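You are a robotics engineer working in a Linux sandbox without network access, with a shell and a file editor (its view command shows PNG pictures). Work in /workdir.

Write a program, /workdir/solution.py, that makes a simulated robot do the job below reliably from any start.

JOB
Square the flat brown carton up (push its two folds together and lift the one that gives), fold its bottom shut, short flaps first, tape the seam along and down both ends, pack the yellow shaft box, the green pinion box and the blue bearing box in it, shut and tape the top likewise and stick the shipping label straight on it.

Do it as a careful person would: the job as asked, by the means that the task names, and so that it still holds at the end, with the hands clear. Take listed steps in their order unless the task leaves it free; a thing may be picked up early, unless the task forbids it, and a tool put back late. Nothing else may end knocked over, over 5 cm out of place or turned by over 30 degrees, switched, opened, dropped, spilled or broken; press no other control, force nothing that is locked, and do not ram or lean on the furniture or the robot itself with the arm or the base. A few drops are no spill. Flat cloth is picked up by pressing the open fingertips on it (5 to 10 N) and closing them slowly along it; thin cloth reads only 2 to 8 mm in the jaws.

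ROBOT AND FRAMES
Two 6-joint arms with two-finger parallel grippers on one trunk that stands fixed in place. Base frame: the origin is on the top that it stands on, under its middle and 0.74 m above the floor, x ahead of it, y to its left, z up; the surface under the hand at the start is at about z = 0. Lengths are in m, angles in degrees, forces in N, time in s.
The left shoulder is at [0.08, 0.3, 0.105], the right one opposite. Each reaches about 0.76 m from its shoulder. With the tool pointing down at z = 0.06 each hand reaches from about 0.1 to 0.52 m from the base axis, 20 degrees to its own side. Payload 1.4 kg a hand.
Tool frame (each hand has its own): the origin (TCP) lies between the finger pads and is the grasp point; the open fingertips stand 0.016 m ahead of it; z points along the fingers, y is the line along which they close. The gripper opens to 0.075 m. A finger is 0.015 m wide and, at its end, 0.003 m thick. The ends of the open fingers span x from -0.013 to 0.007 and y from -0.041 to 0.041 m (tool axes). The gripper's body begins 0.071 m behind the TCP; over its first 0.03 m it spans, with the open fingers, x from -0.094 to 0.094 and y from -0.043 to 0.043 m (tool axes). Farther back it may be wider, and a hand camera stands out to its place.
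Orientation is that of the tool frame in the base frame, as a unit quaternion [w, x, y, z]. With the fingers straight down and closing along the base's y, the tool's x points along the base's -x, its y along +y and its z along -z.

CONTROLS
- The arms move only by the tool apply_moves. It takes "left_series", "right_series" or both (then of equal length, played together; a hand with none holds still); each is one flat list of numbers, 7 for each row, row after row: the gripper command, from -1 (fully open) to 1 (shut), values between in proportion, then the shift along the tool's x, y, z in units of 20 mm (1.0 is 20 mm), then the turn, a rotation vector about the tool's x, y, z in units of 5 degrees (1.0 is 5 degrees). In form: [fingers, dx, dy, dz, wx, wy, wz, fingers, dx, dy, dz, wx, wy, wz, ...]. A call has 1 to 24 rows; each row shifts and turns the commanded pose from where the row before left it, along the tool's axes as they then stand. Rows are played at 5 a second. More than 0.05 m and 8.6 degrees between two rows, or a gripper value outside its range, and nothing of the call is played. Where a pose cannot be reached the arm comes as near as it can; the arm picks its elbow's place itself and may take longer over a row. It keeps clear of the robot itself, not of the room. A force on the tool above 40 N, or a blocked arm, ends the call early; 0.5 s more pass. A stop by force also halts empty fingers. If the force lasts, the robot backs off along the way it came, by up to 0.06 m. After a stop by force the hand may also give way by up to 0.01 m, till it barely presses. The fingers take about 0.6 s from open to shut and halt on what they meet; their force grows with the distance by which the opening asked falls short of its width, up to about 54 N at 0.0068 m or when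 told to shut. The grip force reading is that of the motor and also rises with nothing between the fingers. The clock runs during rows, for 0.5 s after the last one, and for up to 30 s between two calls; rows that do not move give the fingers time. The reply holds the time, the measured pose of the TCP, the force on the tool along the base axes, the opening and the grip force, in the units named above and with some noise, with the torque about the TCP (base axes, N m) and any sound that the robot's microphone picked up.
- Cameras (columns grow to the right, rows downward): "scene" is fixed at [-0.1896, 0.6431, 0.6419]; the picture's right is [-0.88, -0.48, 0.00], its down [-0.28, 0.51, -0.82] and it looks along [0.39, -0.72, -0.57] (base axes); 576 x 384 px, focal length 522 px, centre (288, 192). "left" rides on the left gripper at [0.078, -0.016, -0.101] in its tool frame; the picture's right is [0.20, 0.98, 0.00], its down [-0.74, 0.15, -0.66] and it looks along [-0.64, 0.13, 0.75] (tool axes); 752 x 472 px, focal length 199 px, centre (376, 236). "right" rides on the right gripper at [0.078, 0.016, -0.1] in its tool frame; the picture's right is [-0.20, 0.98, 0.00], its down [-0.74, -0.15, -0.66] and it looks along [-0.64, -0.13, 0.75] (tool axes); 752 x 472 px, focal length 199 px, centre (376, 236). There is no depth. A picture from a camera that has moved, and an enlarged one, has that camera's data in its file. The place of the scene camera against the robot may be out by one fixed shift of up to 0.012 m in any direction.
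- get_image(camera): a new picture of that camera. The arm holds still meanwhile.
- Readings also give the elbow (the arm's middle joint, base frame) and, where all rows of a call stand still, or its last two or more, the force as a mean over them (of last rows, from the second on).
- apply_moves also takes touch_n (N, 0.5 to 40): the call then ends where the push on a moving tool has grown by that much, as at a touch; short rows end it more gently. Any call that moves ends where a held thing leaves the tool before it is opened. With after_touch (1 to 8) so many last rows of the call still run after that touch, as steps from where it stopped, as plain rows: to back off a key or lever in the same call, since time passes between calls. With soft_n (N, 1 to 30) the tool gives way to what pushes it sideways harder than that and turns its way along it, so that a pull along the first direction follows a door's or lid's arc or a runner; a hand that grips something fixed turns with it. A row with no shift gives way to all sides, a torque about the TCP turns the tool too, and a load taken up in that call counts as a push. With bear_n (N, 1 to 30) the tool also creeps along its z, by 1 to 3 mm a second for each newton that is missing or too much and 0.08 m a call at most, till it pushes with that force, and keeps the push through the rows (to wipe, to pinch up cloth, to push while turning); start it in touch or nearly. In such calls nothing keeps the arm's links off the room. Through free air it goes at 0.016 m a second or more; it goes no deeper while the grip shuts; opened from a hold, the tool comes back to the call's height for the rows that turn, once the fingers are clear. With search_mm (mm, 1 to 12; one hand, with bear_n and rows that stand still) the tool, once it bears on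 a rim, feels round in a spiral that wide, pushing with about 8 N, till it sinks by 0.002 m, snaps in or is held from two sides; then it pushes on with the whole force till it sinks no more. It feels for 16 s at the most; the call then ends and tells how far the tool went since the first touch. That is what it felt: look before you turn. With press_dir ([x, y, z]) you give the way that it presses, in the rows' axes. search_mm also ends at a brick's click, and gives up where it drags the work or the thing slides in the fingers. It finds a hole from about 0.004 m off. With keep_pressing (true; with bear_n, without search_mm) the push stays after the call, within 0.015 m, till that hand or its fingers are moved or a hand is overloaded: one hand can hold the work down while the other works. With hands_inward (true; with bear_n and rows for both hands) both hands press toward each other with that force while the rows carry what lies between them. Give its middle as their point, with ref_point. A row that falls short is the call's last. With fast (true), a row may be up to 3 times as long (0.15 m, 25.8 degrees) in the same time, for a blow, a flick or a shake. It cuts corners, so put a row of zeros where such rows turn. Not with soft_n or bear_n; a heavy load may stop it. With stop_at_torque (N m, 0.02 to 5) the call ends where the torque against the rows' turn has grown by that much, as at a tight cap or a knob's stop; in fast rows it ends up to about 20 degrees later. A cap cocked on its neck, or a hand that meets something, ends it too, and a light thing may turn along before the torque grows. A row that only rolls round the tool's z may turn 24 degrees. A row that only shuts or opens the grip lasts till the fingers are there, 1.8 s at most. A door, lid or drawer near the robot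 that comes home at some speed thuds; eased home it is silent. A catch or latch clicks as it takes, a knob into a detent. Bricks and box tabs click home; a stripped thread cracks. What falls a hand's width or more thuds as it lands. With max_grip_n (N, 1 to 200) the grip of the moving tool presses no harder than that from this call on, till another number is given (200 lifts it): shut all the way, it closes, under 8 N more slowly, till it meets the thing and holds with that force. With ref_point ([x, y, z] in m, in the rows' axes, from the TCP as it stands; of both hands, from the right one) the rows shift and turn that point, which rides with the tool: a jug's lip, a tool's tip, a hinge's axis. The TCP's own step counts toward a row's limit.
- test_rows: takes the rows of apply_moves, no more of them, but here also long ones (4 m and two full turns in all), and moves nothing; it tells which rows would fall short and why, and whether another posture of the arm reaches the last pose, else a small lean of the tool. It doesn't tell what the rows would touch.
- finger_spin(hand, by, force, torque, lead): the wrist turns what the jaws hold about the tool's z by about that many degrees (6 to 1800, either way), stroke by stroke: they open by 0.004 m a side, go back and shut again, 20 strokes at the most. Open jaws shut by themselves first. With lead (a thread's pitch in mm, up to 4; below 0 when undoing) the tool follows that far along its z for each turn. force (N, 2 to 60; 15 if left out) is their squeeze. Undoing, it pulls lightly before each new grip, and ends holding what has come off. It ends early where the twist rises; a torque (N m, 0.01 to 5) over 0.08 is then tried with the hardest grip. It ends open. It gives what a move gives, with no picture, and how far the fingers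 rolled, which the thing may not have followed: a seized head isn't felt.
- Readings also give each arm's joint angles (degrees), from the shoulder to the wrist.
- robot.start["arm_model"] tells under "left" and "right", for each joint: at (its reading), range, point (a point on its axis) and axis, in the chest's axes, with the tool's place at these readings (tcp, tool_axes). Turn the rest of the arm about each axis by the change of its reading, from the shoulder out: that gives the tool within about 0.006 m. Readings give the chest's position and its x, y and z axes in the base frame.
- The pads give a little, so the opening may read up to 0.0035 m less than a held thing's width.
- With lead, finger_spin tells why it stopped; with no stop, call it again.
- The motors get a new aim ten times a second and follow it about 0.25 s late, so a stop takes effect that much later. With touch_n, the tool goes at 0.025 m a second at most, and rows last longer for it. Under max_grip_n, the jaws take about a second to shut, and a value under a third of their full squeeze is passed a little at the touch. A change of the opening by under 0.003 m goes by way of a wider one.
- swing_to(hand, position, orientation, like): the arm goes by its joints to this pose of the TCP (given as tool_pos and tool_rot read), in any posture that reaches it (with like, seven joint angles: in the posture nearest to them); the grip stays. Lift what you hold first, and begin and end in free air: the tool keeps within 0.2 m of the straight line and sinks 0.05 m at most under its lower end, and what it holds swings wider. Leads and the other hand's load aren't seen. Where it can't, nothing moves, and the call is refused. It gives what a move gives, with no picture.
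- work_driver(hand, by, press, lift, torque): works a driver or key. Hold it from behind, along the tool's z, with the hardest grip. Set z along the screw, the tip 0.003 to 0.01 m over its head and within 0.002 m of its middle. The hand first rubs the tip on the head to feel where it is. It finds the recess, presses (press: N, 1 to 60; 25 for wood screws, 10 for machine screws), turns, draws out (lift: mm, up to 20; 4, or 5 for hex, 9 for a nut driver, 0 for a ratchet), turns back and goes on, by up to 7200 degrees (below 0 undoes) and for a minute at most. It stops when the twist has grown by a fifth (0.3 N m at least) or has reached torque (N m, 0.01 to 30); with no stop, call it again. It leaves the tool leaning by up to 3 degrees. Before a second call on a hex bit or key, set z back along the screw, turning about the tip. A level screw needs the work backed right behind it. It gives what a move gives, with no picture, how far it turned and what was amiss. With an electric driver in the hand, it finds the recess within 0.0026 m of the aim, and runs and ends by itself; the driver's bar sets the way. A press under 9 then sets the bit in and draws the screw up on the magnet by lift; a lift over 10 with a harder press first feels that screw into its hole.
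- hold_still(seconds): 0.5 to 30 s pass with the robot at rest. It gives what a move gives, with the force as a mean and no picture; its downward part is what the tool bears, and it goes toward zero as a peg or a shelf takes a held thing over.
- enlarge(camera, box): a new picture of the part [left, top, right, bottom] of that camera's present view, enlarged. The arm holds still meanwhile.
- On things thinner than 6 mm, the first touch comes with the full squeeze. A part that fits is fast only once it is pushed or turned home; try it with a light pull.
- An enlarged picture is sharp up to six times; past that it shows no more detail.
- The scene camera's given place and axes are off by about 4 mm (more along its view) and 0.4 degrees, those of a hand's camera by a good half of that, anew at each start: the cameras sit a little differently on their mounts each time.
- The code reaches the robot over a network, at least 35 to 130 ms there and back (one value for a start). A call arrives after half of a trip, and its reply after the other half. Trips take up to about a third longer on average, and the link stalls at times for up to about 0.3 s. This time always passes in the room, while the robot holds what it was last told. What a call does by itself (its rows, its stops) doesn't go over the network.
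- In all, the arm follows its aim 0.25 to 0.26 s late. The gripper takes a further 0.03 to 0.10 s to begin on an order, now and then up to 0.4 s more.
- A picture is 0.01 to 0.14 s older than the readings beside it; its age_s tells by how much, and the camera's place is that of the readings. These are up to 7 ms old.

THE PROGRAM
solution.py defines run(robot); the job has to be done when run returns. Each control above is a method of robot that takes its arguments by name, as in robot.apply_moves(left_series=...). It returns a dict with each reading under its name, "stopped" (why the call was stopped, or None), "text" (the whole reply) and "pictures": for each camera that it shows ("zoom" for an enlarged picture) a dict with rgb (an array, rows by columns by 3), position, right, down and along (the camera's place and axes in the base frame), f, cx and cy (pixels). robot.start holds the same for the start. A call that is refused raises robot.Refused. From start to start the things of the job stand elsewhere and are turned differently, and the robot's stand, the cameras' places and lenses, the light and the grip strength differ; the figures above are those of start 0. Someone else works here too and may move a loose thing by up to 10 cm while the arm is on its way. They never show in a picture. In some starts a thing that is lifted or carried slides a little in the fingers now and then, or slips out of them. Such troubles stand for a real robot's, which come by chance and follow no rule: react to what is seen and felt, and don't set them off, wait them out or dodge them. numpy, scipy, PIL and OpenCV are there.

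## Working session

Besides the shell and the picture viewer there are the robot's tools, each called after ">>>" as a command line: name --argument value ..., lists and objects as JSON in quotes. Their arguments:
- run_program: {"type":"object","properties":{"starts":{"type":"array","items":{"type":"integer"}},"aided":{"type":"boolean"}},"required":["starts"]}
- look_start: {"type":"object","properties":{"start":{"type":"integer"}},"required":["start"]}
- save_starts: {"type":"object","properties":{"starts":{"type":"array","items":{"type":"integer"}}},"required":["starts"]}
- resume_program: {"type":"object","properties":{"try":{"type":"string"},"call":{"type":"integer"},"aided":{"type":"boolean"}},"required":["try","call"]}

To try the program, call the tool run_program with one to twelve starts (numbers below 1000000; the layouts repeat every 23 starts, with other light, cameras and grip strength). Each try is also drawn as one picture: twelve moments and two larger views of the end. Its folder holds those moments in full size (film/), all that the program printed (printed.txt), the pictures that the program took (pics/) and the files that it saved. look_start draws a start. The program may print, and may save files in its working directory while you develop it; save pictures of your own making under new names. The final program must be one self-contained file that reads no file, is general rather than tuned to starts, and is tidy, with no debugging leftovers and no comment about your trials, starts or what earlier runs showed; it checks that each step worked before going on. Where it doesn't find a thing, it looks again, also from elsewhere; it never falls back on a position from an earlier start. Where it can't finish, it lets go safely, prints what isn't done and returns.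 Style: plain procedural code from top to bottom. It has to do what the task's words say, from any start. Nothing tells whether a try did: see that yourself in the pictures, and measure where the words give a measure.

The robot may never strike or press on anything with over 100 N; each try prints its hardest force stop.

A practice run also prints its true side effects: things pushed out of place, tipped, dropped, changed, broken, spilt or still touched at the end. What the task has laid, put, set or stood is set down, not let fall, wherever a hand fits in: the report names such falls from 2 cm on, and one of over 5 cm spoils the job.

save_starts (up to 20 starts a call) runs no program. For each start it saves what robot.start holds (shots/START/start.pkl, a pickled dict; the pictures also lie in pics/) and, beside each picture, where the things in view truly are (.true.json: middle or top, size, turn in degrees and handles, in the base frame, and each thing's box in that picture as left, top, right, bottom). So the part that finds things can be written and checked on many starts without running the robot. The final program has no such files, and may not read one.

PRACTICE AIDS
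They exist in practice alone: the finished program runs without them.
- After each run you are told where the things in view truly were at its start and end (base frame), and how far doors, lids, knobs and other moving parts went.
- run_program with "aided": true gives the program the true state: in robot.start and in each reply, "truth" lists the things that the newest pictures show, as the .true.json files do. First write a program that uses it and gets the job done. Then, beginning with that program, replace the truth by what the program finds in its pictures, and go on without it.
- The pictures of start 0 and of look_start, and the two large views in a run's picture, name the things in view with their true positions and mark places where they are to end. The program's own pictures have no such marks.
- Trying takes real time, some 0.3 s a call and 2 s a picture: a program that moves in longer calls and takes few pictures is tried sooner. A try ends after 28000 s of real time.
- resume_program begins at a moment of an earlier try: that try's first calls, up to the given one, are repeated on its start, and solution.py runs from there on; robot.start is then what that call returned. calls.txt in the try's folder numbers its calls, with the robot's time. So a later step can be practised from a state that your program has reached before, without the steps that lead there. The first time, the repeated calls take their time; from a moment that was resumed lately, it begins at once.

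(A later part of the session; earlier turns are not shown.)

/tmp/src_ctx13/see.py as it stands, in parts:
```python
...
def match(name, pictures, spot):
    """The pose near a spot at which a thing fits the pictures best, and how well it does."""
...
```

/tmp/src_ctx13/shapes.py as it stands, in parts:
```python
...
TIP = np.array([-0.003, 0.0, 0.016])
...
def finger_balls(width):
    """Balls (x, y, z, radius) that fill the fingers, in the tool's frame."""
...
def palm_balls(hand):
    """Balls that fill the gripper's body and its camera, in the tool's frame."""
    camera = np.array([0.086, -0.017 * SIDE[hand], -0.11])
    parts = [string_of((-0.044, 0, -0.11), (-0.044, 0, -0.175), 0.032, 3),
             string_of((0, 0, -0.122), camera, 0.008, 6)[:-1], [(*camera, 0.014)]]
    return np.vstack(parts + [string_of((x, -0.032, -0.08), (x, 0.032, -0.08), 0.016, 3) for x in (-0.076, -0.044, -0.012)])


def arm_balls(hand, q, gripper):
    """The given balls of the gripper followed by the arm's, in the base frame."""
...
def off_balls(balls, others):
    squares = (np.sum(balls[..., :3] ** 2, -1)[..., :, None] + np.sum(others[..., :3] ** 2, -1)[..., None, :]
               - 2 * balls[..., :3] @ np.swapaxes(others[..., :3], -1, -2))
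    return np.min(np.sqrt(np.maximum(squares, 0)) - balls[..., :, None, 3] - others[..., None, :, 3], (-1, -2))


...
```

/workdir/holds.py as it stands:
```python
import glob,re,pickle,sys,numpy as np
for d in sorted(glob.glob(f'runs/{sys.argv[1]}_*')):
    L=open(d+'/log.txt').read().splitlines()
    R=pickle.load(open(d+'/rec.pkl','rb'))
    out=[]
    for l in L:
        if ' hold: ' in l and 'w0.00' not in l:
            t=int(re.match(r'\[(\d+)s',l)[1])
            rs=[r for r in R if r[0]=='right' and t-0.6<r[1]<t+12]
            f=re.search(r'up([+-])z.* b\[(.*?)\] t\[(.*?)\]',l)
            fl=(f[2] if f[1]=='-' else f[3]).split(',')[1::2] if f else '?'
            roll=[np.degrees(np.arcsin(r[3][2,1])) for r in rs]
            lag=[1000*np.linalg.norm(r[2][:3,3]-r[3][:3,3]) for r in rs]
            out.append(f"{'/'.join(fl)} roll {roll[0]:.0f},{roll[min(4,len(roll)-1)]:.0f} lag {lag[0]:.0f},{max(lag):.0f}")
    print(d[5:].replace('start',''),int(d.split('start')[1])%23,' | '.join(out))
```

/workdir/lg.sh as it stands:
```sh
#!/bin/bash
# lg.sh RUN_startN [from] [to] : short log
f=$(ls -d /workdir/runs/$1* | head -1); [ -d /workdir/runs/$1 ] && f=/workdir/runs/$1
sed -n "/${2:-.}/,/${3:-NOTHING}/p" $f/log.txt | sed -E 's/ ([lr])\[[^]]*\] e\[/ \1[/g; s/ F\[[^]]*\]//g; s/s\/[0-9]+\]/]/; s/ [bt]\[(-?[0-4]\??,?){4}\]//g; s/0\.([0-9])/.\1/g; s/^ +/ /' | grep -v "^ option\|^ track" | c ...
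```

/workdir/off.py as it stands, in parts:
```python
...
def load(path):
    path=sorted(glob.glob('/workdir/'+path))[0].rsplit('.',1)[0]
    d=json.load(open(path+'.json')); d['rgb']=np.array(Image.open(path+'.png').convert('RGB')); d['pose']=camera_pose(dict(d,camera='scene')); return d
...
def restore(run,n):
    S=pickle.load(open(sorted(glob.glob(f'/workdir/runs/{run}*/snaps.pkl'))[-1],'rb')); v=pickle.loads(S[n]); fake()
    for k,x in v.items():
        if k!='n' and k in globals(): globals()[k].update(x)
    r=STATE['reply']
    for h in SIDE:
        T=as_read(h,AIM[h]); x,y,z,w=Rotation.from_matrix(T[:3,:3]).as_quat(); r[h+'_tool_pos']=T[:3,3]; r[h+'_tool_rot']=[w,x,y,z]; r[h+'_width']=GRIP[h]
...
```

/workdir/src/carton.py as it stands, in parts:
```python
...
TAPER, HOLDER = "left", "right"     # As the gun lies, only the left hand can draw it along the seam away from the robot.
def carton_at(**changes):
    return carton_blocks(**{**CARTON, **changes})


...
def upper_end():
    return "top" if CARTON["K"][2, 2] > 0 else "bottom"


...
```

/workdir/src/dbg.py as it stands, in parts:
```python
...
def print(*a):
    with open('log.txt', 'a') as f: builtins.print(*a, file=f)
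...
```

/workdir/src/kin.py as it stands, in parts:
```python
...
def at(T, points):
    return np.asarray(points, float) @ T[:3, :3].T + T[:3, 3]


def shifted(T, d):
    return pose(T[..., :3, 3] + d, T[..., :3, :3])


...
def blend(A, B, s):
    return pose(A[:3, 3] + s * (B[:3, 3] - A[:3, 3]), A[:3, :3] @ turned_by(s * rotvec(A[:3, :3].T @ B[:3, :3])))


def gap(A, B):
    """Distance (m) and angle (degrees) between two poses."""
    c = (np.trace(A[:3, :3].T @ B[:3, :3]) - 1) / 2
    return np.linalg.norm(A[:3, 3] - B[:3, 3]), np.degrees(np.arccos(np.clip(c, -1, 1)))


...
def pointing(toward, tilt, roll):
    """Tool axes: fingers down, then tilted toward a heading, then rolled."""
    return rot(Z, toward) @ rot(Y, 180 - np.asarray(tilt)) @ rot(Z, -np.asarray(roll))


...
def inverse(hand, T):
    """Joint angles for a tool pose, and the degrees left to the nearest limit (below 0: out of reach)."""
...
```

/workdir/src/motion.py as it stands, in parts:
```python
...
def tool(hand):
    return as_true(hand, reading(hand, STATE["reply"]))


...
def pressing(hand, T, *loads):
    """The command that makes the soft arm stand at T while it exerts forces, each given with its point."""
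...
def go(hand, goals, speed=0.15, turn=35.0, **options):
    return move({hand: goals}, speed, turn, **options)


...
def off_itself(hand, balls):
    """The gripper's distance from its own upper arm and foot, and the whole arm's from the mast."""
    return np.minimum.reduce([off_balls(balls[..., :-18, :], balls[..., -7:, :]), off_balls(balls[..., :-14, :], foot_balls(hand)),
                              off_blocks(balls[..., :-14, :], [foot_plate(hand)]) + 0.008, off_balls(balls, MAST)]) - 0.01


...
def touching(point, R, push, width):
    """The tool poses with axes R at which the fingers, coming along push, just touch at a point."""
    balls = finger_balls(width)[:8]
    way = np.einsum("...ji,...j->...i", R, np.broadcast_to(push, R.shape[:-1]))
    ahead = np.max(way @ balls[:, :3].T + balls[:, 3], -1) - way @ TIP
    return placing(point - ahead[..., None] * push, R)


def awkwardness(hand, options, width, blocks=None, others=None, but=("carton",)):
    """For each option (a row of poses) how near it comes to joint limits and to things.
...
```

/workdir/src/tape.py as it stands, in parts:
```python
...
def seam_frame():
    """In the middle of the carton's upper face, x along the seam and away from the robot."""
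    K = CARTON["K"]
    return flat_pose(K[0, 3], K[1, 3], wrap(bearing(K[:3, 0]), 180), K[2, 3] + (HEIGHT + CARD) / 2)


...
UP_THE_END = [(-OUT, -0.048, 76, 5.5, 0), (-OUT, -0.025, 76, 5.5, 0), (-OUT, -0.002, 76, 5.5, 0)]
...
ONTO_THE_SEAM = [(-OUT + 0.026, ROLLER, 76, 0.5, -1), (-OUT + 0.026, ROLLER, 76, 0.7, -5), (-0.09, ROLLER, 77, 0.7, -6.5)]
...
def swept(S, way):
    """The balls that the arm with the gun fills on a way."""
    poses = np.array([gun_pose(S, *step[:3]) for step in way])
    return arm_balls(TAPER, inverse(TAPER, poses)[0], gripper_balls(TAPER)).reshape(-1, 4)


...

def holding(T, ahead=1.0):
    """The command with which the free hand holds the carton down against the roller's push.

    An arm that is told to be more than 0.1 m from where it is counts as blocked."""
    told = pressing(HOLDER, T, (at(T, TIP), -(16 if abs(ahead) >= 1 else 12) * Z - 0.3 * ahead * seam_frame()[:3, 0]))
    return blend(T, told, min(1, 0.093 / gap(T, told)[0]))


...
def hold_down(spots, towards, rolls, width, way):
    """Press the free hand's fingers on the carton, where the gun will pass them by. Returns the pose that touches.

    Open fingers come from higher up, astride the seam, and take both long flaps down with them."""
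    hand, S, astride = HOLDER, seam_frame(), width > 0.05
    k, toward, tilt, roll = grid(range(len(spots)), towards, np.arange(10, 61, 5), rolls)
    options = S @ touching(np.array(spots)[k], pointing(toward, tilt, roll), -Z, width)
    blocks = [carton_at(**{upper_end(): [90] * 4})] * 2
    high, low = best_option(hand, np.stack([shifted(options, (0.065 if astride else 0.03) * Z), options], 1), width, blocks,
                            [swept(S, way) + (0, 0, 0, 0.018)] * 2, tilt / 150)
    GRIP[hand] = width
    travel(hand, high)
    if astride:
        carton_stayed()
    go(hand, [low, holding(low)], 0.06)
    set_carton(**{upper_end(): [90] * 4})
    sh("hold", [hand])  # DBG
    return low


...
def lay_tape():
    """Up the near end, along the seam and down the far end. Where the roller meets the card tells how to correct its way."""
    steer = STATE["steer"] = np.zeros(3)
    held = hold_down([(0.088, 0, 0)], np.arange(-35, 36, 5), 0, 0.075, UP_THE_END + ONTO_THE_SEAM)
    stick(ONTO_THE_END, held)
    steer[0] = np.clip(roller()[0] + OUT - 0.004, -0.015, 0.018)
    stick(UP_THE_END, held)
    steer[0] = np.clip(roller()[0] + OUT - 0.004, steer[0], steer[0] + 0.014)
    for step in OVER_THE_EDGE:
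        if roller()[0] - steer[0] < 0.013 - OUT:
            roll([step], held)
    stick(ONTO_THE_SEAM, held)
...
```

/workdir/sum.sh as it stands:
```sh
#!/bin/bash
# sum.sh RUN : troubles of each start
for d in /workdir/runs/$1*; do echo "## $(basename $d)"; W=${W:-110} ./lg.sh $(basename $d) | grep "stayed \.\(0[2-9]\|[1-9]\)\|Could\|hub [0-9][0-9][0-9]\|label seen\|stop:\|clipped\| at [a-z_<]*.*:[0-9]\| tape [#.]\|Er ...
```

```bash
cd /workdir && grep -h "calibration" runs/080_start156/log.txt runs/074_start110/log.txt runs/080_start145/log.txt runs/080_start146/log.txt runs/080_start139/log.txt; cat src/calibrate.py; ls runs/080_start156/film | tail -5; sed -n '/^def as_true/,/^def arm_base/p' src/kin.py | head -30
```

```text
   calibration 4047 0.8 [-0.   0.1  0.  -2.7  2.1  0.2] [-0.   0.  -0.  -2.3  3.1  2. ]
   calibration 4134 0.8 [-0.   0.   0.  -2.7  2.1  0.3] [-0.   0.  -0.  -2.4  3.1  2.2]
   calibration 4417 0.82 [ 0.2  0.1  0.   0.6 -0.9  1.1] [-0.1  0.1  0.1 -2.2  1.4  0.9]
   calibration 4266 0.75 [ 0.2  0.1  0.   0.5 -2.3 -2.1] [-0.1 -0.  -0.  -2.1  0.7 -0.7]
   calibration 5374 0.72 [-0.3  0.1  0.  -2.6  2.4 -2.6] [ 0.2  0.   0.  -2.6 -0.7 -2.2]


# ---------------------------------------------------------------- finding the arms' own errors
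# The motors read a few degrees off. Marks in the room that show in two pictures from one hand
# tell how its camera has truly moved, and thereby these errors.

JOINT_DOUBT = np.array([0.25, 0.25, 0.25, 3.0, 1.3, 1.6])


def landmarks(picture):
    """Directions and descriptors of marks, found where the wide picture is redrawn true to angles."""
    u, v = np.meshgrid(np.arange(-420, 420) / 700, np.arange(-340, 340) / 700)
    depth = np.maximum(1 - u * u - v * v, 0.01) / 2 / picture["f"]
    columns, rows = np.float32(u / depth + picture["cx"] - 0.5), np.float32(v / depth + picture["cy"] - 0.5)
    grey = cv2.remap(cv2.cvtColor(picture["rgb"], cv2.COLOR_RGB2GRAY), columns, rows, cv2.INTER_CUBIC)
    usable = cv2.erode(cv2.remap(np.uint8(~picture["robot"]), columns, rows, cv2.INTER_NEAREST), np.ones((9, 9)))
    points, descriptors = cv2.SIFT_create(1500, contrastThreshold=0.015).detectAndCompute(grey, usable)
    uv = (np.reshape([p.pt for p in points], (-1, 2)) - (420.25, 340.25)) / 700
    return unit(np.column_stack([2 * uv, 1 - np.sum(uv ** 2, 1)])), np.float32(unit(np.sqrt(descriptors))) if points else None


def shared_marks(pictures):
    """For marks that show in two pictures: the numbers of these, and the directions in either."""
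    marks, found = [landmarks(p) for p in pictures], []
    for i, j in zip(*np.triu_indices(len(pictures), 1)):
        if min(len(marks[i][0]), len(marks[j][0])) > 20:
            unlike = 1 - marks[i][1] @ marks[j][1].T
            partner, (best, second) = unlike.argmin(1), np.partition(unlike, 1, axis=1)[:, :2].T
            sure = np.flatnonzero((best < np.minimum(0.05, 0.55 * second)) & (unlike.argmin(0)[partner] == range(len(partner))))
            found += [(i, j, marks[i][0][k], marks[j][0][partner[k]]) for k in sure if len(sure) >= 20]
    if len(found) < 300:
        raise Trouble("the hand cameras see too little of the room")
    return [np.array(column) for column in zip(*found)]


def set_errors(hand, errors):
    """The motors' zero is such that the tool's place is read rightly in the posture in which the robot starts."""
    JOINT_ERROR[hand], BASE_ERROR[hand] = errors, np.zeros(3)
    BASE_ERROR[hand] = HOME[hand][:3, 3] - as_true(hand, HOME[hand])[:3, 3]
    AIM[hand] = as_true(hand, TOLD[hand])


def solve_errors(pictures):
    """Find the errors with which the two rays to each mark meet. Returns the places where they clearly do."""
    i, j, first, second = shared_marks(pictures)

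    def sight_lines():
        eyes = np.array([camera_pose(p) for p in pictures])
        return eyes[i, :3, 3], eyes[j, :3, 3], np.einsum("nij,nj->ni", eyes[i, :3, :3], first), np.einsum("nij,nj->ni", eyes[j, :3, :3], second)

    def misses(x):
        for hand, part in zip(SIDE, x.reshape(2, -1)):
            set_errors(hand, part[:6] * JOINT_DOUBT)
            CAMERA_ERROR[hand] = pose(0.002 * part[6:9], turned_by(0.004 * part[9:]))
        here, there, a, b = sight_lines()
        across = unit(here - there)
        return np.sum(np.cross(a, b) * across, 1) / np.sqrt(2.001 - np.sum(a * across, 1) ** 2 - np.sum(b * across, 1) ** 2)

    x = np.zeros(24)
    for scale in (0.04, 0.025, 0.015, 0.008, 0.004, 0.003, 0.002, 0.002):
        now = misses(x)
        weights = 0.3 / scale / (1 + (now / scale) ** 2)
        slopes = np.array([(misses(x + 0.01 * e) - now) * 100 * weights for e in np.eye(24)])
        x = x - np.linalg.solve(slopes @ slopes.T + np.eye(24), slopes @ (weights * now) + x)
    print("   calibration", len(i), np.mean(np.abs(misses(x)) < 0.003).round(2), *[JOINT_ERROR[h].round(1) for h in SIDE])  # DBG
    if np.mean(np.abs(misses(x)) < 0.003) < 0.35:
        raise Trouble("the pictures of the room don't agree")
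    here, there, a, b = sight_lines()
    normal = np.cross(a, b)
    spread = np.sum(normal ** 2, 1) + 1e-9
    places = here + a * (np.sum(np.cross(there - here, b) * normal, 1) / spread)[:, None]
    return places[(spread > 0.02) & (np.abs(misses(x)) < 0.006)]


def look_round():
    """Picture the room and the table from high postures of both arms, and learn the arms' errors from that.

    Returns the pictures and the places of marks in them."""
    postures = [(10, -20, 85, 85, 0, 0), (55, -20, 85, 85, 0, 0), (65, -20, 80, 65, 0, 80), (25, -20, 80, 65, 0, 80),
                (10, -20, 85, 80, 40, 0), (10, -20, 85, 80, -40, 0), (-35, -20, 85, 85, 0, 0), (-35, -20, 80, 60, 0, 0),
                (-20, -20, 80, 65, 0, -80), (25, -20, 80, 65, 0, -80), rest_pose("left")]
    pictures = []
    for hand in SIDE:
        q = inverse(hand, AIM[hand])[0]
        travel(hand, (q[0], *postures[0][1:5], q[5]))
        for q in postures:
            travel(hand, mirrored(hand, q))
            pictures.append(take(hand))
    marks = solve_errors(pictures)
    return [dict(p, pose=camera_pose(p)) for p in pictures], marks
07_441s.png
08_478s.png
09_563s.png
10_621s.png
11_684s.png
def as_true(hand, T):
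    """Where the tool truly is when the motors read T."""
    q = inverse(hand, shifted(T, BASE_ERROR[hand]))[0] + JOINT_ERROR[hand]
    return forward(hand, q + sag(q + sag(q)))[0]


def as_read(hand, T):
    q = inverse(hand, T)[0]
    return shifted(forward(hand, q - sag(q) - JOINT_ERROR[hand])[0], -BASE_ERROR[hand])
```

View /workdir/runs/080_start156/film.png

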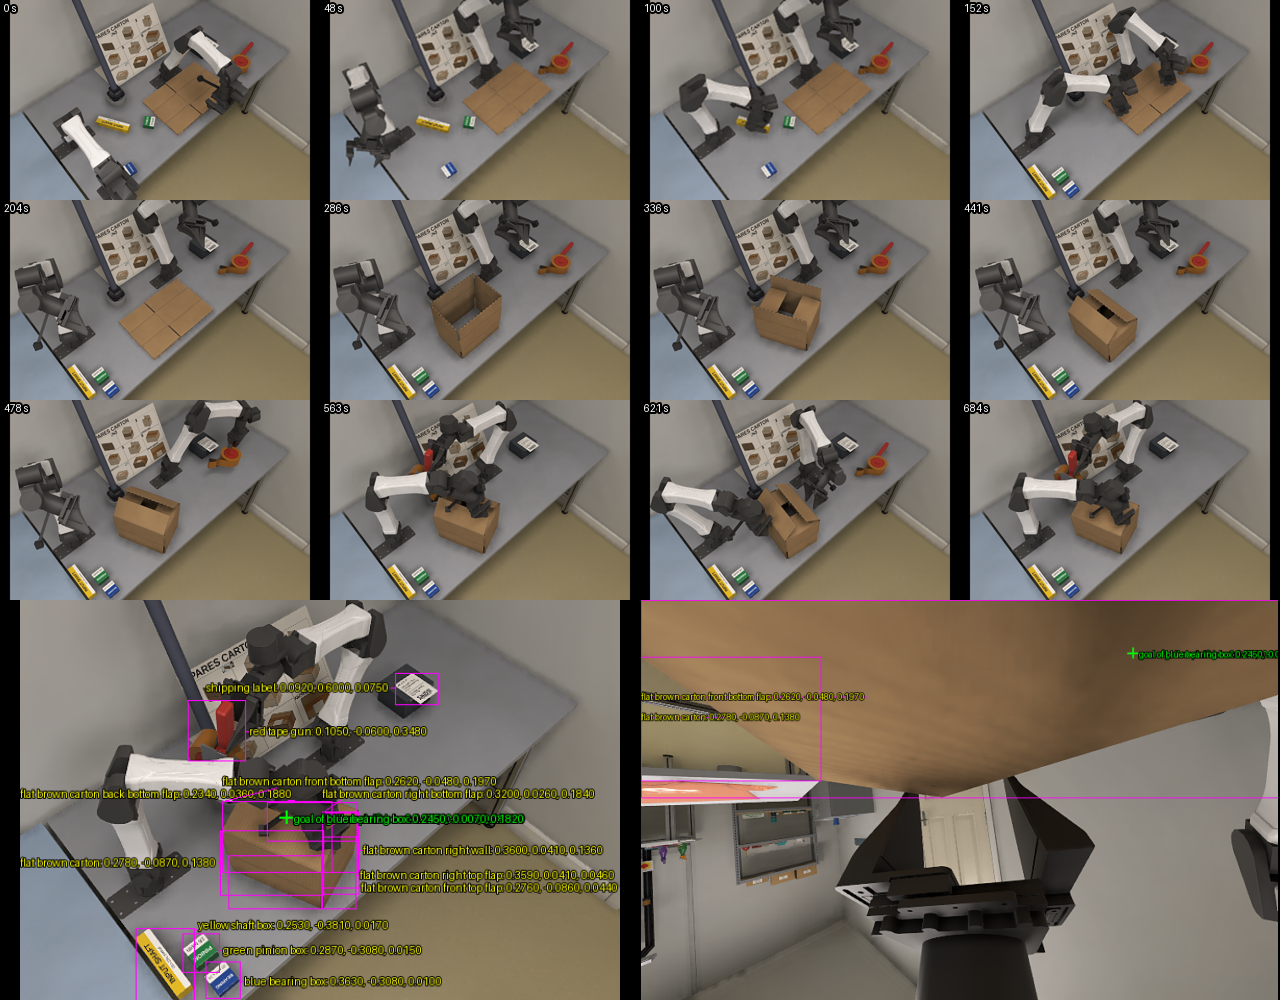

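```bash
cd /workdir && sed -n '/^def finger_balls/,/^def arm_balls/p' src/shapes.py; sed -n '/^def pointing/,/^$/p' src/kin.py;  sed -n '/^def sag/,/^def as_true/p' src/kin.py; cat off.py | head -40; python3 - <<'P'
import pickle,numpy as np
np.set_printoptions(precision=3,suppress=True,linewidth=200)
for d,t in (('080_start156',672),('080_start156',566),('080_start146',None),('080_start145',None)):
    import re
    if t is None: t=[int(re.match(r'\[(\d+)s',l)[1]) for l in open(f'runs/{d}/log.txt') if ' hold: ' in l][0]
    R=pickle.load(open(f'runs/{d}/rec.pkl','rb'))
    r=[r for r in R if r[0]=='right' and t-0.6<r[1]][0]
    T=r[3]; print(d,T[:3,3],'z',T[:3,2],'x',T[:3,0],'cam',T[:3,3]+T[:3,:3]@[.078,.016,-.1], r[4], r[5])
P
grep -h " hold: " runs/080_start14[4567]/log.txt | grep -v w0.00 | cut -c1-170
```

```text
def finger_balls(width):
    """Balls (x, y, z, radius) that fill the fingers, in the tool's frame."""
    balls = []
    for z, back in ((0.013, -0.010), (0.003, -0.016), (-0.009, -0.024), (-0.022, -0.032), (-0.037, -0.045), (-0.056, -0.084)):
        radius = 0.0015 + 0.15 * (0.016 - z)
        front = 0.005 - radius
        for y in (width / 2 + radius, -width / 2 - radius):
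            balls.append(string_of((front, y, z), (back, y, z), radius, 2 + int((front - back) / 0.022)))
    return np.vstack(balls)


def palm_balls(hand):
    """Balls that fill the gripper's body and its camera, in the tool's frame."""
    camera = np.array([0.086, -0.017 * SIDE[hand], -0.11])
    parts = [string_of((-0.044, 0, -0.11), (-0.044, 0, -0.175), 0.032, 3),
             string_of((0, 0, -0.122), camera, 0.008, 6)[:-1], [(*camera, 0.014)]]
    return np.vstack(parts + [string_of((x, -0.032, -0.08), (x, 0.032, -0.08), 0.016, 3) for x in (-0.076, -0.044, -0.012)])


def arm_balls(hand, q, gripper):
def pointing(toward, tilt, roll):
    """Tool axes: fingers down, then tilted toward a heading, then rolled."""
    return rot(Z, toward) @ rot(Y, 180 - np.asarray(tilt)) @ rot(Z, -np.asarray(roll))

def sag(q):
    """The degrees by which the elbow and the wrist give under the arm's own weight, unseen by the motors."""
    pitch = np.sum(q[1:4])
    return 0.4 * np.array([0, 0, sin(q[1] + q[2] - 14), sin(pitch) * (0.5 + 0.7 * cos(q[4])), cos(pitch) * sin(q[4]), 0])


def as_true(hand, T):
# offline helpers
import json,glob,pickle,sys,os
from PIL import Image
for f in open('/workdir/parts.txt').read().split(): exec(open('/workdir/'+f).read())
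np.set_printoptions(precision=4,suppress=True,linewidth=200)
def load(path):
    path=sorted(glob.glob('/workdir/'+path))[0].rsplit('.',1)[0]
    d=json.load(open(path+'.json')); d['rgb']=np.array(Image.open(path+'.png').convert('RGB')); d['pose']=camera_pose(dict(d,camera='scene')); return d
def tp(p, head=0, tilt=0, roll=0):
    return pose(p, rot(Z, head) @ rot(Y, 180 - tilt) @ rot(Z, -roll))
def save(im,name='a'): Image.fromarray(im).save(f'/workdir/v/{name}.png')
def fake(ql=None,qr=None):
    """offline robot state"""
    r={'clock':0}
    for h,q in (('left',ql),('right',qr)):
        T=forward(h,rest_pose(h) if q is None else q)[0]; x,y,z,w=Rotation.from_matrix(T[:3,:3]).as_quat()
        r[h+'_tool_pos']=T[:3,3]; r[h+'_tool_rot']=[w,x,y,z]; r[h+'_width']=0.0; carrying(h); set_aim(h,T); GRIP[h]=0.075
    STATE['reply']=r
def cam(eye,look=(0.22,0,0.12),f=700,W=480,H=400):
    z=unit(np.subtract(look,eye)); R=frame(z,-Z if abs(z[2])<0.99 else -X); return dict(pose=pose(eye,R),f=f,cx=W/2,cy=H/2,W=W,H=H)
def render(c,balls,blocks):
    W,H=c['W'],c['H']; d=unit(rays(c,np.stack(np.meshgrid(np.arange(W),np.arange(H)),-1))); e=c['pose'][:3,3]
    t=np.where(d[...,2]<0,-e[2]/np.minimum(d[...,2],-1e-6),9); P=e+d*t[...,None]
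    im=np.zeros((H,W,3))+(150+20*((np.floor(P[...,0]*10)+np.floor(P[...,1]*10))%2))[...,None]; dep=t.copy(); light=unit([0.3,-0.5,0.8])
    for T,h in blocks:
        o=at(inv(T),e); dd=d@T[:3,:3]; dd=np.where(np.abs(dd)<1e-9,1e-9,dd); t1=(-h-o)/dd; t2=(h-o)/dd; lo=np.minimum(t1,t2); tn=lo.max(-1); ok=(tn<np.maximum(t1,t2).min(-1))&(tn<dep)&(tn>0)
        s=0.55+0.45*np.abs(T[:3,:3].T@light)[lo.argmax(-1)]; im[ok]=s[ok][:,None]*[220,160,90]; dep[ok]=tn[ok]
    for B,col in zip(balls,([90,120,255],[90,220,120],[255,80,80],[200,200,200])):
        for b in B:
            u,v=project(c,b[:3]); r=b[3]*c['f']/max(0.05,np.linalg.norm(b[:3]-e))*1.4+2; sl=np.s_[max(0,int(v-r)):max(0,int(v+r)),max(0,int(u-r)):max(0,int(u+r))]
            m=d[sl]@(b[:3]-e); disc=m**2-np.sum((b[:3]-e)**2)+b[3]**2; tn=m-np.sqrt(np.maximum(disc,0)); ok=(disc>0)&(tn<dep[sl])
            n=(e+d[sl]*tn[...,None]-b[:3])/b[3]; im[sl][ok]=(0.6+0.4*(n@light))[ok][:,None]*col; dep[sl][ok]=tn[ok]
    return im.clip(0,255).astype(np.uint8)
def body(hand,T,w=0.0,load=np.zeros((0,4))):
    return arm_balls(hand,inverse(hand,T)[0],np.vstack([finger_balls(w),palm_balls(hand),load]))
def tr(s):
    d={}
    for c in ('scene','left','right'):
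        for t in json.load(open(f'/workdir/shots/{s}/pics/000_{c}.true.json'))['things']: d[t['name']]=t
    return d
080_start156 [0.328 0.028 0.203] z [ 0.372  0.605 -0.704] x [-0.361 -0.604 -0.71 ] cam [ 0.249 -0.071  0.218] [2.1, 2.3, 12.4] [0.08, 0.04, 0.07]
080_start156 [0.326 0.025 0.202] z [ 0.393  0.653 -0.647] x [-0.324 -0.56  -0.762] cam [ 0.248 -0.076  0.207] [1.8, 2.1, 11.9] [0.15, 0.01, 0.1]
080_start146 [0.323 0.004 0.201] z [ 0.377  0.636 -0.673] x [-0.349 -0.576 -0.739] cam [ 0.244 -0.097  0.211] [0.5, 0.6, 12.5] [0.11, -0.03, -0.01]
080_start145 [0.326 0.035 0.202] z [ 0.332  0.679 -0.655] x [-0.292 -0.587 -0.755] cam [ 0.256 -0.072  0.209] [3.3, 4.2, 11.4] [0.09, 0.04, 0.15]
[359s/698] hold: r[0.329 0.03 0.192] e[36 40 74] 18d F[-3 -1 12] | K[0.253 -0.001 0.136] yaw27 up-z~0 c88 b[90,88,90,90] t[-0?,1,1,0]
[379s/750] hold: r[0.309 -0.046 0.19 ] e[11 31 61] 15d F[1 2 17] | K[0.257 -0.001 0.136] yaw28 up-z~0 c88 b[90,90,90,90] t[-0?,0,1,0]
[661s/1246] hold: r[0.311 0.027 0.109] e[38 47 68] 17d F[2 0 12] | K[0.239 -0.003 0.052] yaw-154 up+z~0 c88 b[90?,90?,90?,90?] t[91,89,90,90]
[388s/691] hold: r[0.332 0.047 0.194] e[38 47 77] 19d F[3 4 11] | K[0.25 -0.002 0.136] yaw27 up-z~0 c88 b[90,87,90,90] t[-1,3,1,-0?]
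[716s/1224] hold: r[0.322 0.028 0.11 ] e[39 47 69] 17d F[0 -1 12] | K[0.247 -0.002 0.052] yaw-155 up+z~0 c88 b[90?,90,90?,90?] t[92,90,90,90]
[356s/652] hold: r[0.33 0.016 0.192] e[35 34 74] 18d F[0 1 12] | K[0.257 -0.008 0.136] yaw24 up-z~0 c89 b[90,90,90,90] t[-0,2,1,-0?]
[654s/1153] hold: r[0.313 0.018 0.109] e[37 39 68] 17d F[-1 -1 11] | K[0.242 -0.006 0.052] yaw-154 up+z~0 c89 b[90?,90,90?,90?] t[90,90,90,90]
[675s/1201] hold: r[0.266 -0.073 0.107] e[7 25 44] 11d F[0 -1 15] | K[0.244 -0.004 0.052] yaw-155 up+z~0 c89 b[90?,90,90?,90?] t[90,90,90,90]
[352s/659] hold: r[0.326 0.025 0.192] e[30 37 74] 18d F[-1 1 11] | K[0.253 -0.003 0.136] yaw25 up-z~0 c90 b[90,90,90,90] t[-1,1,1,-0?]
[656s/1175] hold: r[0.312 0.025 0.108] e[33 43 68] 17d F[-1 1 12] | K[0.242 -0.004 0.052] yaw-153 up+z~0 c90 b[90?,90,90,90?] t[90,90,90,90]
```

```bash
cd /workdir && grep -n -A12 "^def restore" off.py; cat > /tmp/h.py <<'P'
exec(open('/workdir/off.py').read())
for run,call in (('080_start156',244),):
    restore(run,call)
    hand,S=HOLDER,seam_frame()
    way=UP_THE_END+ONTO_THE_SEAM
    gun=swept(S,way); gun2=swept(S,UP_THE_END+ONTO_THE_SEAM[:2])
    blocks=[carton_at(**{upper_end():[90]*4})]*2
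    gripper=np.vstack([finger_balls(.075),palm_balls(hand)])
    for x in (0.088,0.08,0.07):
      print('x',x)
      for toward in (20,25,30,35,40):
        s=f'  tw {toward}:'
        for tilt in (35,40,45,50,55):
            T=S@touching(np.array([x,0,0]),pointing(toward,tilt,0),-Z,.075)
            o=np.stack([shifted(T,.065*Z),T])
            q,m=inverse(hand,o); b=arm_balls(hand,q,gripper)
            c=awkwardness(hand,o[None],.075,blocks,[gun+(0,0,0,.018)]*2)[0]
            s+=f' [{tilt}: c{c:.1f} m{m.min():.0f} g{1000*off_balls(b,gun).min():.0f} s{1000*off_itself(hand,b).min():.0f} cam{1000*(at(T,(0.086,0.017,-0.11))[2]-S[2,3]-0.014):.0f}]'
        print(s)
P
python3 /tmp/h.py
```

```text
41:def restore(run,n):
42-    S=pickle.load(open(sorted(glob.glob(f'/workdir/runs/{run}*/snaps.pkl'))[-1],'rb')); v=pickle.loads(S[n]); fake()
43-    for k,x in v.items():
44-        if k!='n' and k in globals(): globals()[k].update(x)
45-    r=STATE['reply']
46-    for h in SIDE:
47-        T=as_read(h,AIM[h]); x,y,z,w=Rotation.from_matrix(T[:3,:3]).as_quat(); r[h+'_tool_pos']=T[:3,3]; r[h+'_tool_rot']=[w,x,y,z]; r[h+'_width']=GRIP[h]
48-def recs(run,t0,t1,hand=None):
49-    for h,c,A,T,F,M,why in pickle.load(open(sorted(glob.glob(f'/workdir/runs/{run}*/rec.pkl'))[-1],'rb')):
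50-        if t0<=c<=t1 and hand in (None,h): print(h[0],round(c),A[:3,3].round(3),inverse(h,A)[0].round().astype(int),round(inverse(h,A)[1]),(inverse(h,T)[0]-inverse(h,A)[0]).round().astype(int),np.round(F).astype(int),(why or '')[:30])
51-def pics(run, rgb=True):
52-    d=sorted(glob.glob(f'/workdir/runs/{run}'))[-1]; P=pickle.load(open(d+'/pics.pkl','rb'))
53-    fs=sorted(glob.glob(d+'/pics/*.png'),key=lambda f:int(os.path.basename(f).split('_')[0]))[-len(P):]
x 0.088
  tw 20: [35: c8.4 m8 g-1 s117 cam41] [40: c15.0 m19 g-6 s154 cam29] [45: c10.4 m29 g-3 s183 cam16] [50: c11.7 m39 g-4 s189 cam3] [55: c10.7 m48 g-3 s184 cam-9]
  tw 25: [35: c5.0 m8 g4 s115 cam41] [40: c7.3 m19 g0 s152 cam29] [45: c4.8 m29 g4 s181 cam16] [50: c4.3 m39 g5 s200 cam3] [55: c3.5 m48 g7 s195 cam-9]
  tw 30: [35: c3.0 m7 g10 s112 cam41] [40: c3.6 m19 g7 s150 cam29] [45: c2.2 m29 g11 s179 cam16] [50: c1.5 m38 g14 s200 cam3] [55: c2.9 m47 g17 s203 cam-9]
  tw 35: [35: c1.8 m6 g15 s110 cam41] [40: c1.8 m18 g13 s147 cam29] [45: c1.1 m28 g18 s177 cam16] [50: c0.7 m37 g24 s199 cam3] [55: c2.9 m46 g27 s203 cam-9]
  tw 40: [35: c1.3 m5 g21 s107 cam41] [40: c1.0 m17 g20 s145 cam29] [45: c0.6 m27 g24 s176 cam16] [50: c0.7 m36 g31 s197 cam3] [55: c2.9 m45 g35 s204 cam-9]
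x 0.08
  tw 20: [35: c14.3 m9 g-6 s122 cam41] [40: c19.9 m20 g-9 s157 cam29] [45: c12.8 m30 g-5 s183 cam16] [50: c17.7 m39 g-8 s184 cam3] [55: c14.2 m48 g-6 s178 cam-9]
  tw 25: [35: c8.2 m9 g-1 s120 cam41] [40: c9.7 m20 g-2 s154 cam29] [45: c5.4 m30 g3 s180 cam16] [50: c6.4 m39 g1 s194 cam3] [55: c4.6 m48 g4 s189 cam-9]
  tw 30: [35: c4.6 m9 g5 s117 cam41] [40: c4.8 m20 g4 s152 cam29] [45: c2.4 m29 g10 s178 cam16] [50: c2.3 m39 g11 s198 cam3] [55: c2.9 m47 g14 s201 cam-9]
  tw 35: [35: c2.7 m8 g11 s115 cam41] [40: c2.5 m19 g10 s150 cam29] [45: c1.2 m29 g17 s177 cam16] [50: c0.8 m38 g20 s197 cam3] [55: c2.9 m47 g24 s203 cam-9]
  tw 40: [35: c1.7 m6 g16 s112 cam41] [40: c1.3 m18 g17 s148 cam29] [45: c0.6 m27 g23 s176 cam16] [50: c0.7 m36 g29 s196 cam3] [55: c2.9 m45 g34 s204 cam-9]
x 0.07
  tw 20: [35: c25.0 m10 g-11 s127 cam41] [40: c23.9 m21 g-11 s159 cam29] [45: c25.2 m30 g-11 s182 cam16] [50: c25.6 m39 g-11 s177 cam3] [55: c17.0 m47 g-7 s172 cam-9]
  tw 25: [35: c13.9 m11 g-6 s124 cam41] [40: c11.9 m21 g-4 s157 cam29] [45: c10.2 m30 g-3 s180 cam16] [50: c9.3 m39 g-2 s188 cam3] [55: c5.7 m48 g2 s182 cam-9]
  tw 30: [35: c7.8 m10 g-0 s122 cam41] [40: c6.1 m21 g2 s155 cam29] [45: c4.1 m30 g5 s178 cam16] [50: c3.4 m39 g7 s195 cam3] [55: c2.9 m47 g12 s194 cam-9]
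  tw 35: [35: c4.4 m10 g5 s120 cam41] [40: c3.2 m20 g8 s153 cam29] [45: c1.6 m29 g14 s176 cam16] [50: c1.3 m38 g16 s194 cam3] [55: c2.9 m47 g22 s203 cam-9]
  tw 40: [35: c2.6 m8 g11 s118 cam41] [40: c1.7 m19 g14 s151 cam29] [45: c0.7 m28 g22 s175 cam16] [50: c0.7 m37 g25 s193 cam3] [55: c2.9 m45 g31 s204 cam-9]
```

```bash
cd /workdir && grep -h -B1 " hold: " runs/07[349]*/log.txt runs/080*/log.txt | grep -o "option right 1[0-9][0-9] " | sort | uniq -c; python3 - <<'P'
def sub(f,a,b):
    s=open(f).read(); assert s.count(a)==1,(f,a,s.count(a)); open(f,'w').write(s.replace(a,b))
sub('src/tape.py','''def holding(T, ahead=1.0):''','''def holding(T, ahead):''')
sub('src/tape.py','''    return blend(T, told, min(1, 0.093 / gap(T, told)[0]))''','''    return blend(told, T, np.clip((gap(tool(HOLDER), told)[0] - 0.087) / gap(T, told)[0], 0, 1))''')
sub('src/tape.py','''    go(hand, [low, holding(low)], 0.06)
''','''    go(hand, [low, pressing(hand, low, (at(low, TIP), -8 * Z))], 0.06)
    go(hand, holding(low, 1), 0.06)
''')
sub('src/tape.py','''hold_down([(0.088, 0, 0)], np.arange(-35, 36, 5), 0''','''hold_down([(0.078, 0.002, 0)], np.arange(-38, 39, 4), 0''')
P
cat exp/e36.py; (cat exp/e36.py; echo FIRST=5) > /tmp/e.py; ./mk.sh /tmp/e.py 080_start156 228
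```

```text
      7 option right 157 
     14 option right 158 
      7 option right 161 
     62 option right 162 
STATE['patience']=2
def run(robot):
    for what, step in STEPS[FIRST:]:
        if not attempt(what, step): print('Not done'); return
        mark(what)
    print('Done.')
12:34:39
```

>>> resume_program --try "080_start156" --call 228 --aided true

```text
start 156: the program ran to its end; ended at 1064 s after 417 calls; force stops 0; side effects: none; picture: runs/081_start156/film.png
truly, at the start (base frame, m): yellow shaft box middle [0.118, -0.111, 0.017], turned -150.0 degrees; flat brown carton inside top [0.28, 0.205, 0.089], turned 90.0 degrees; green pinion box middle [0.227, 0.028, 0.015], turned 129.0 degrees; blue bearing box middle [0.348, -0.197, 0.01], turned -6.0 degrees; shipping label middle [0.092, 0.6, 0.075], turned 90.0 degrees; flat brown carton back bottom flap middle [0.329, 0.375, 0.012], turned to 0.0 degrees (shut 90.0, open 0.0); flat brown carton front bottom flap middle [0.329, 0.205, 0.002], turned to 0.0 degrees (shut 90.0, open 0.0); flat brown carton left bottom flap middle [0.325, 0.17, 0.009], turned to 0.0 degrees (shut 90.0, open 0.0); flat brown carton back wall middle [0.235, 0.375, 0.012], turned to 178.0 degrees (shut 90.0, open 0.0); flat brown carton left wall middle [0.235, 0.17, 0.009], turned to 2.0 degrees (shut 90.0, open 0.0); flat brown carton back top flap middle [0.141, 0.375, 0.012], turned to 0.0 degrees (shut 90.0, open 0.0); flat brown carton front top flap middle [0.141, 0.205, 0.002], turned to 0.0 degrees (shut 90.0, open 0.0); flat brown carton left top flap middle [0.145, 0.17, 0.009], turned to 0.0 degrees (shut 90.0, open 0.0); red tape gun middle [0.28, 0.686, 0.029],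 turned -82.0 degrees
truly, at the end (base frame, m): flat brown carton middle [0.287, -0.076, 0.052], turned -157.0 degrees; shipping label middle [0.257, -0.036, 0.105], turned -68.0 degrees; flat brown carton back top flap middle [0.234, 0.043, 0.103], turned to 90.0 degrees (shut 90.0, open 0.0); flat brown carton left top flap middle [0.325, 0.033, 0.099], turned to 89.9 degrees (shut 90.0, open 0.0); flat brown carton front top flap middle [0.27, -0.037, 0.103], turned to 90.2 degrees (shut 90.0, open 0.0); flat brown carton back wall middle [0.218, 0.083, 0.052], turned to 90.9 degrees (shut 90.0, open 0.0); flat brown carton right top flap middle [0.18, -0.027, 0.099], turned to 89.9 degrees (shut 90.0, open 0.0); flat brown carton left wall middle [0.365, 0.05, 0.052], turned to 89.1 degrees (shut 90.0, open 0.0)
truly, parts that move: flat brown carton back bottom flap turns from 90 (shut) to 0 (open) degrees: 0 at the start, 0 to 90.3 on the way, 90 at the end; flat brown carton front bottom flap turns from 90 (shut) to 0 (open) degrees: 0 at the start, 0 to 90.3 on the way, 90.1 at the end; flat brown carton left bottom flap turns from 90 (shut) to 0 (open) degrees: 0 at the start, 0 to 147.1 on the way, 89.7 at the end; flat brown carton back wall turns from 90 (shut) to 0 (open) degrees: 178 at the start, 45 to 178 on the way, 90.9 at the end; flat brown carton left wall turns from 90 (shut) to 0 (open) degrees: 2 at the start, 2 to 135 on the way, 89.1 at the end; flat brown carton back top flap turns from 90 (shut) to 0 (open) degrees: 0 at the start, -1.5 to 90.3 on the way, 90 at the end; flat brown carton front top flap turns from 90 (shut) to 0 (open) degrees: 0 at the start, 0 to 90.3 on the way, 90.2 at the end; flat brown carton left top flap turns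 from 90 (shut) to 0 (open) degrees: 0 at the start, 0 to 123.7 on the way, 89.9 at the end
```

```bash
cd /workdir; ./sum.sh 081; grep -B1 -A12 " hold: " runs/081_start156/log.txt | cut -c1-170 | grep -v "^--" | sed -E 's/ err\[[^]]*\]//' | awk '/w0.00/{skip=1} /option/{skip=0} !skip' | head -70; python3 holds.py 081
```

```text
## 081_start156
TEXT 358 taken;tape #+;stayed .042 5950;Could not pack the boxes: the carton has been moved.;at pack:1732 move_box:1668 set_box_down:1651 carton_stayed:1322;stop: aside -.011;stop: aside .022;stop: aside -.033;TEXT 784 left hand out of reach, approached as far as the arm can: row 2 (row 2: the arm would meet the other;stop: left hand out of reach, approached as far as the arm can: row 2 (row 2: the arm would meet the other ar;TEXT 785 left hand out of reach, approached as far as the arm can: row 1 (row 1: the arm would meet the other;stop: left hand out of reach, approached as far as the arm can: row 1 (row 1: the arm would meet the other ar;Could not tape the top: the tape does not take.;at tape_seam:2150 with_gun:2107 lay_tape:2079 stick:2028;stop: (left hand): the held thing left the tool;tape #+;label seen .0 7576;Done.;

   option right 217 cost 1.03 margin 37 room 0.003
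[393s/570] hold: r[0.315 0.045 0.195] e[27 34 66] 16d F[1 2 11] | K[0.249 0.013 0.136] yaw28 up-z~0 c89 b[90,90,90,90] t[-0,2,1?,0]
#247 d[-1 6 1] a78 K[-3 1] -1 
#248 d[1 2 3] a78 K[-3 1] -1 
#249 d[4 1 2] a78 K[-3 1] -1 rip
#250 d[5 -1 3] a78 K[-3 1] -1 rip
#251 d[6 3 -4] a79 K[-1 2] -1 rip
#252 d[7 2 -5] a79 K[-1 2] -1 rip
#253 d[13 -2 2] a79 K[-2 2] -1 
#254 d[30 1 -1] a82 K[-2 2] -1 
#255 d[6 -1 2] a78 K[-2 2] -1 
#256 d[6 -1 0] a78 K[-2 2] -1 rip
#257 d[4 1 -0] a79 K[-2 2] -1 rip
   option right 651 cost 0.43 margin 28 room 0.027
   option right 216 cost 0.94 margin 49 room 0.004
[757s/1229] hold: r[0.328 0.033 0.109] e[41 44 62] 17d F[2 4 8] | K[0.253 0.017 0.052] yaw-152 up+z~0 c89 b[90,90?,90,90] t[90,90,90,48]
#458 d[-0 6 0] a78 K[2 11] 5 
#459 d[4 -0 1] a78 K[2 11] 5 
#460 d[8 1 2] a78 K[2 12] 5 rip
#461 d[10 -4 11] a78 K[3 12] 4 
#462 d[12 4 -4] a78 K[6 16] 2 
#463 d[12 4 -5] a78 K[5 16] 2 rip
#464 d[26 -4 6] a79 K[5 16] 2 
#465 d[12 -2 2] a78 K[5 16] 2 
#466 d[15 2 0] a78 K[5 16] 2 
#467 d[9 1 -0] a78 K[5 16] 2 
   stop: aside -0.011
#468 d[10 1 2] a77 K[5 27] 2 
   option right 217 cost 1.02 margin 53 room 0.003
[906s/1555] hold: r[0.322 0.028 0.11 ] e[35 42 62] 16d F[1 2 10] | K[0.251 -0. 0.052] yaw-156 up+z~0 c89 b[90?,90?,90?,90?] t[90,90,90,90]
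#548 d[4 2 -3] a77 K[-3 3] 0 
#549 d[1 -2 0] a76 K[-3 3] 0 rip
#550 d[5 1 1] a77 K[-3 3] -0 
#551 d[5 -1 4] a77 K[-3 3] -0 rip
#552 d[7 4 -8] a77 K[-0 5] -1 rip
#553 d[8 3 -9] a78 K[-0 6] -1 rip
#554 d[9 -2 -5] a77 K[-0 6] -1 
#555 d[34 -1 -0] a80 K[-0 6] -1 rip
#556 d[11 -3 1] a77 K[-0 6] -1 
#557 d[13 -0 -0] a78 K[-0 6] -1 
#558 d[6 1 -1] a78 K[-0 6] -1 rip
   option right 81 cost 0.34 margin 27 room 0.026
[928s/1621] hold: r[0.253 -0.075 0.107] e[9 33 44] 12d F[0 0 17] | K[0.253 0.003 0.052] yaw-157 up+z~0 c89 b[90?,90?,90?,90?] t[90,90,90,90]
#563 d[6 0 -1] a78 K[-0 6] -1 rip
#564 d[3 -0 -1] a68 K[-0 6] -1 rip, rip
#565 d[2 0 -1] a54 K[-0 6] -1 rip, rip
#566 d[1 1 -1] a40 K[-0 6] -1 rip, rip
#567 d[3 -1 -1] a35 K[-0 6] -1 
#568 d[5 1 -6] a33 K[-0 6] -1 
#569 d[6 -2 -2] a29 K[-0 6] -1 
#570 d[-2 2 0] a25 K[-0 6] -1 rip
#571 d[-2 2 -2] a25 K[-0 6] -1 
#572 d[-3 1 2] a25 K[-0 6] -1 rip, snap, rip
#573 d[-2 -0 -3] a43 K[-0 6] -1 
#574 d[-1 -1 -2] a51 K[-0 6] -1 snap
081_156 18 90/90 roll 1,1 lag 75,87 | 90/48 roll -1,-1 lag 81,87 | 90/90 roll -0,1 lag 67,89 | 90/90 roll 34,34 lag 52,52
```

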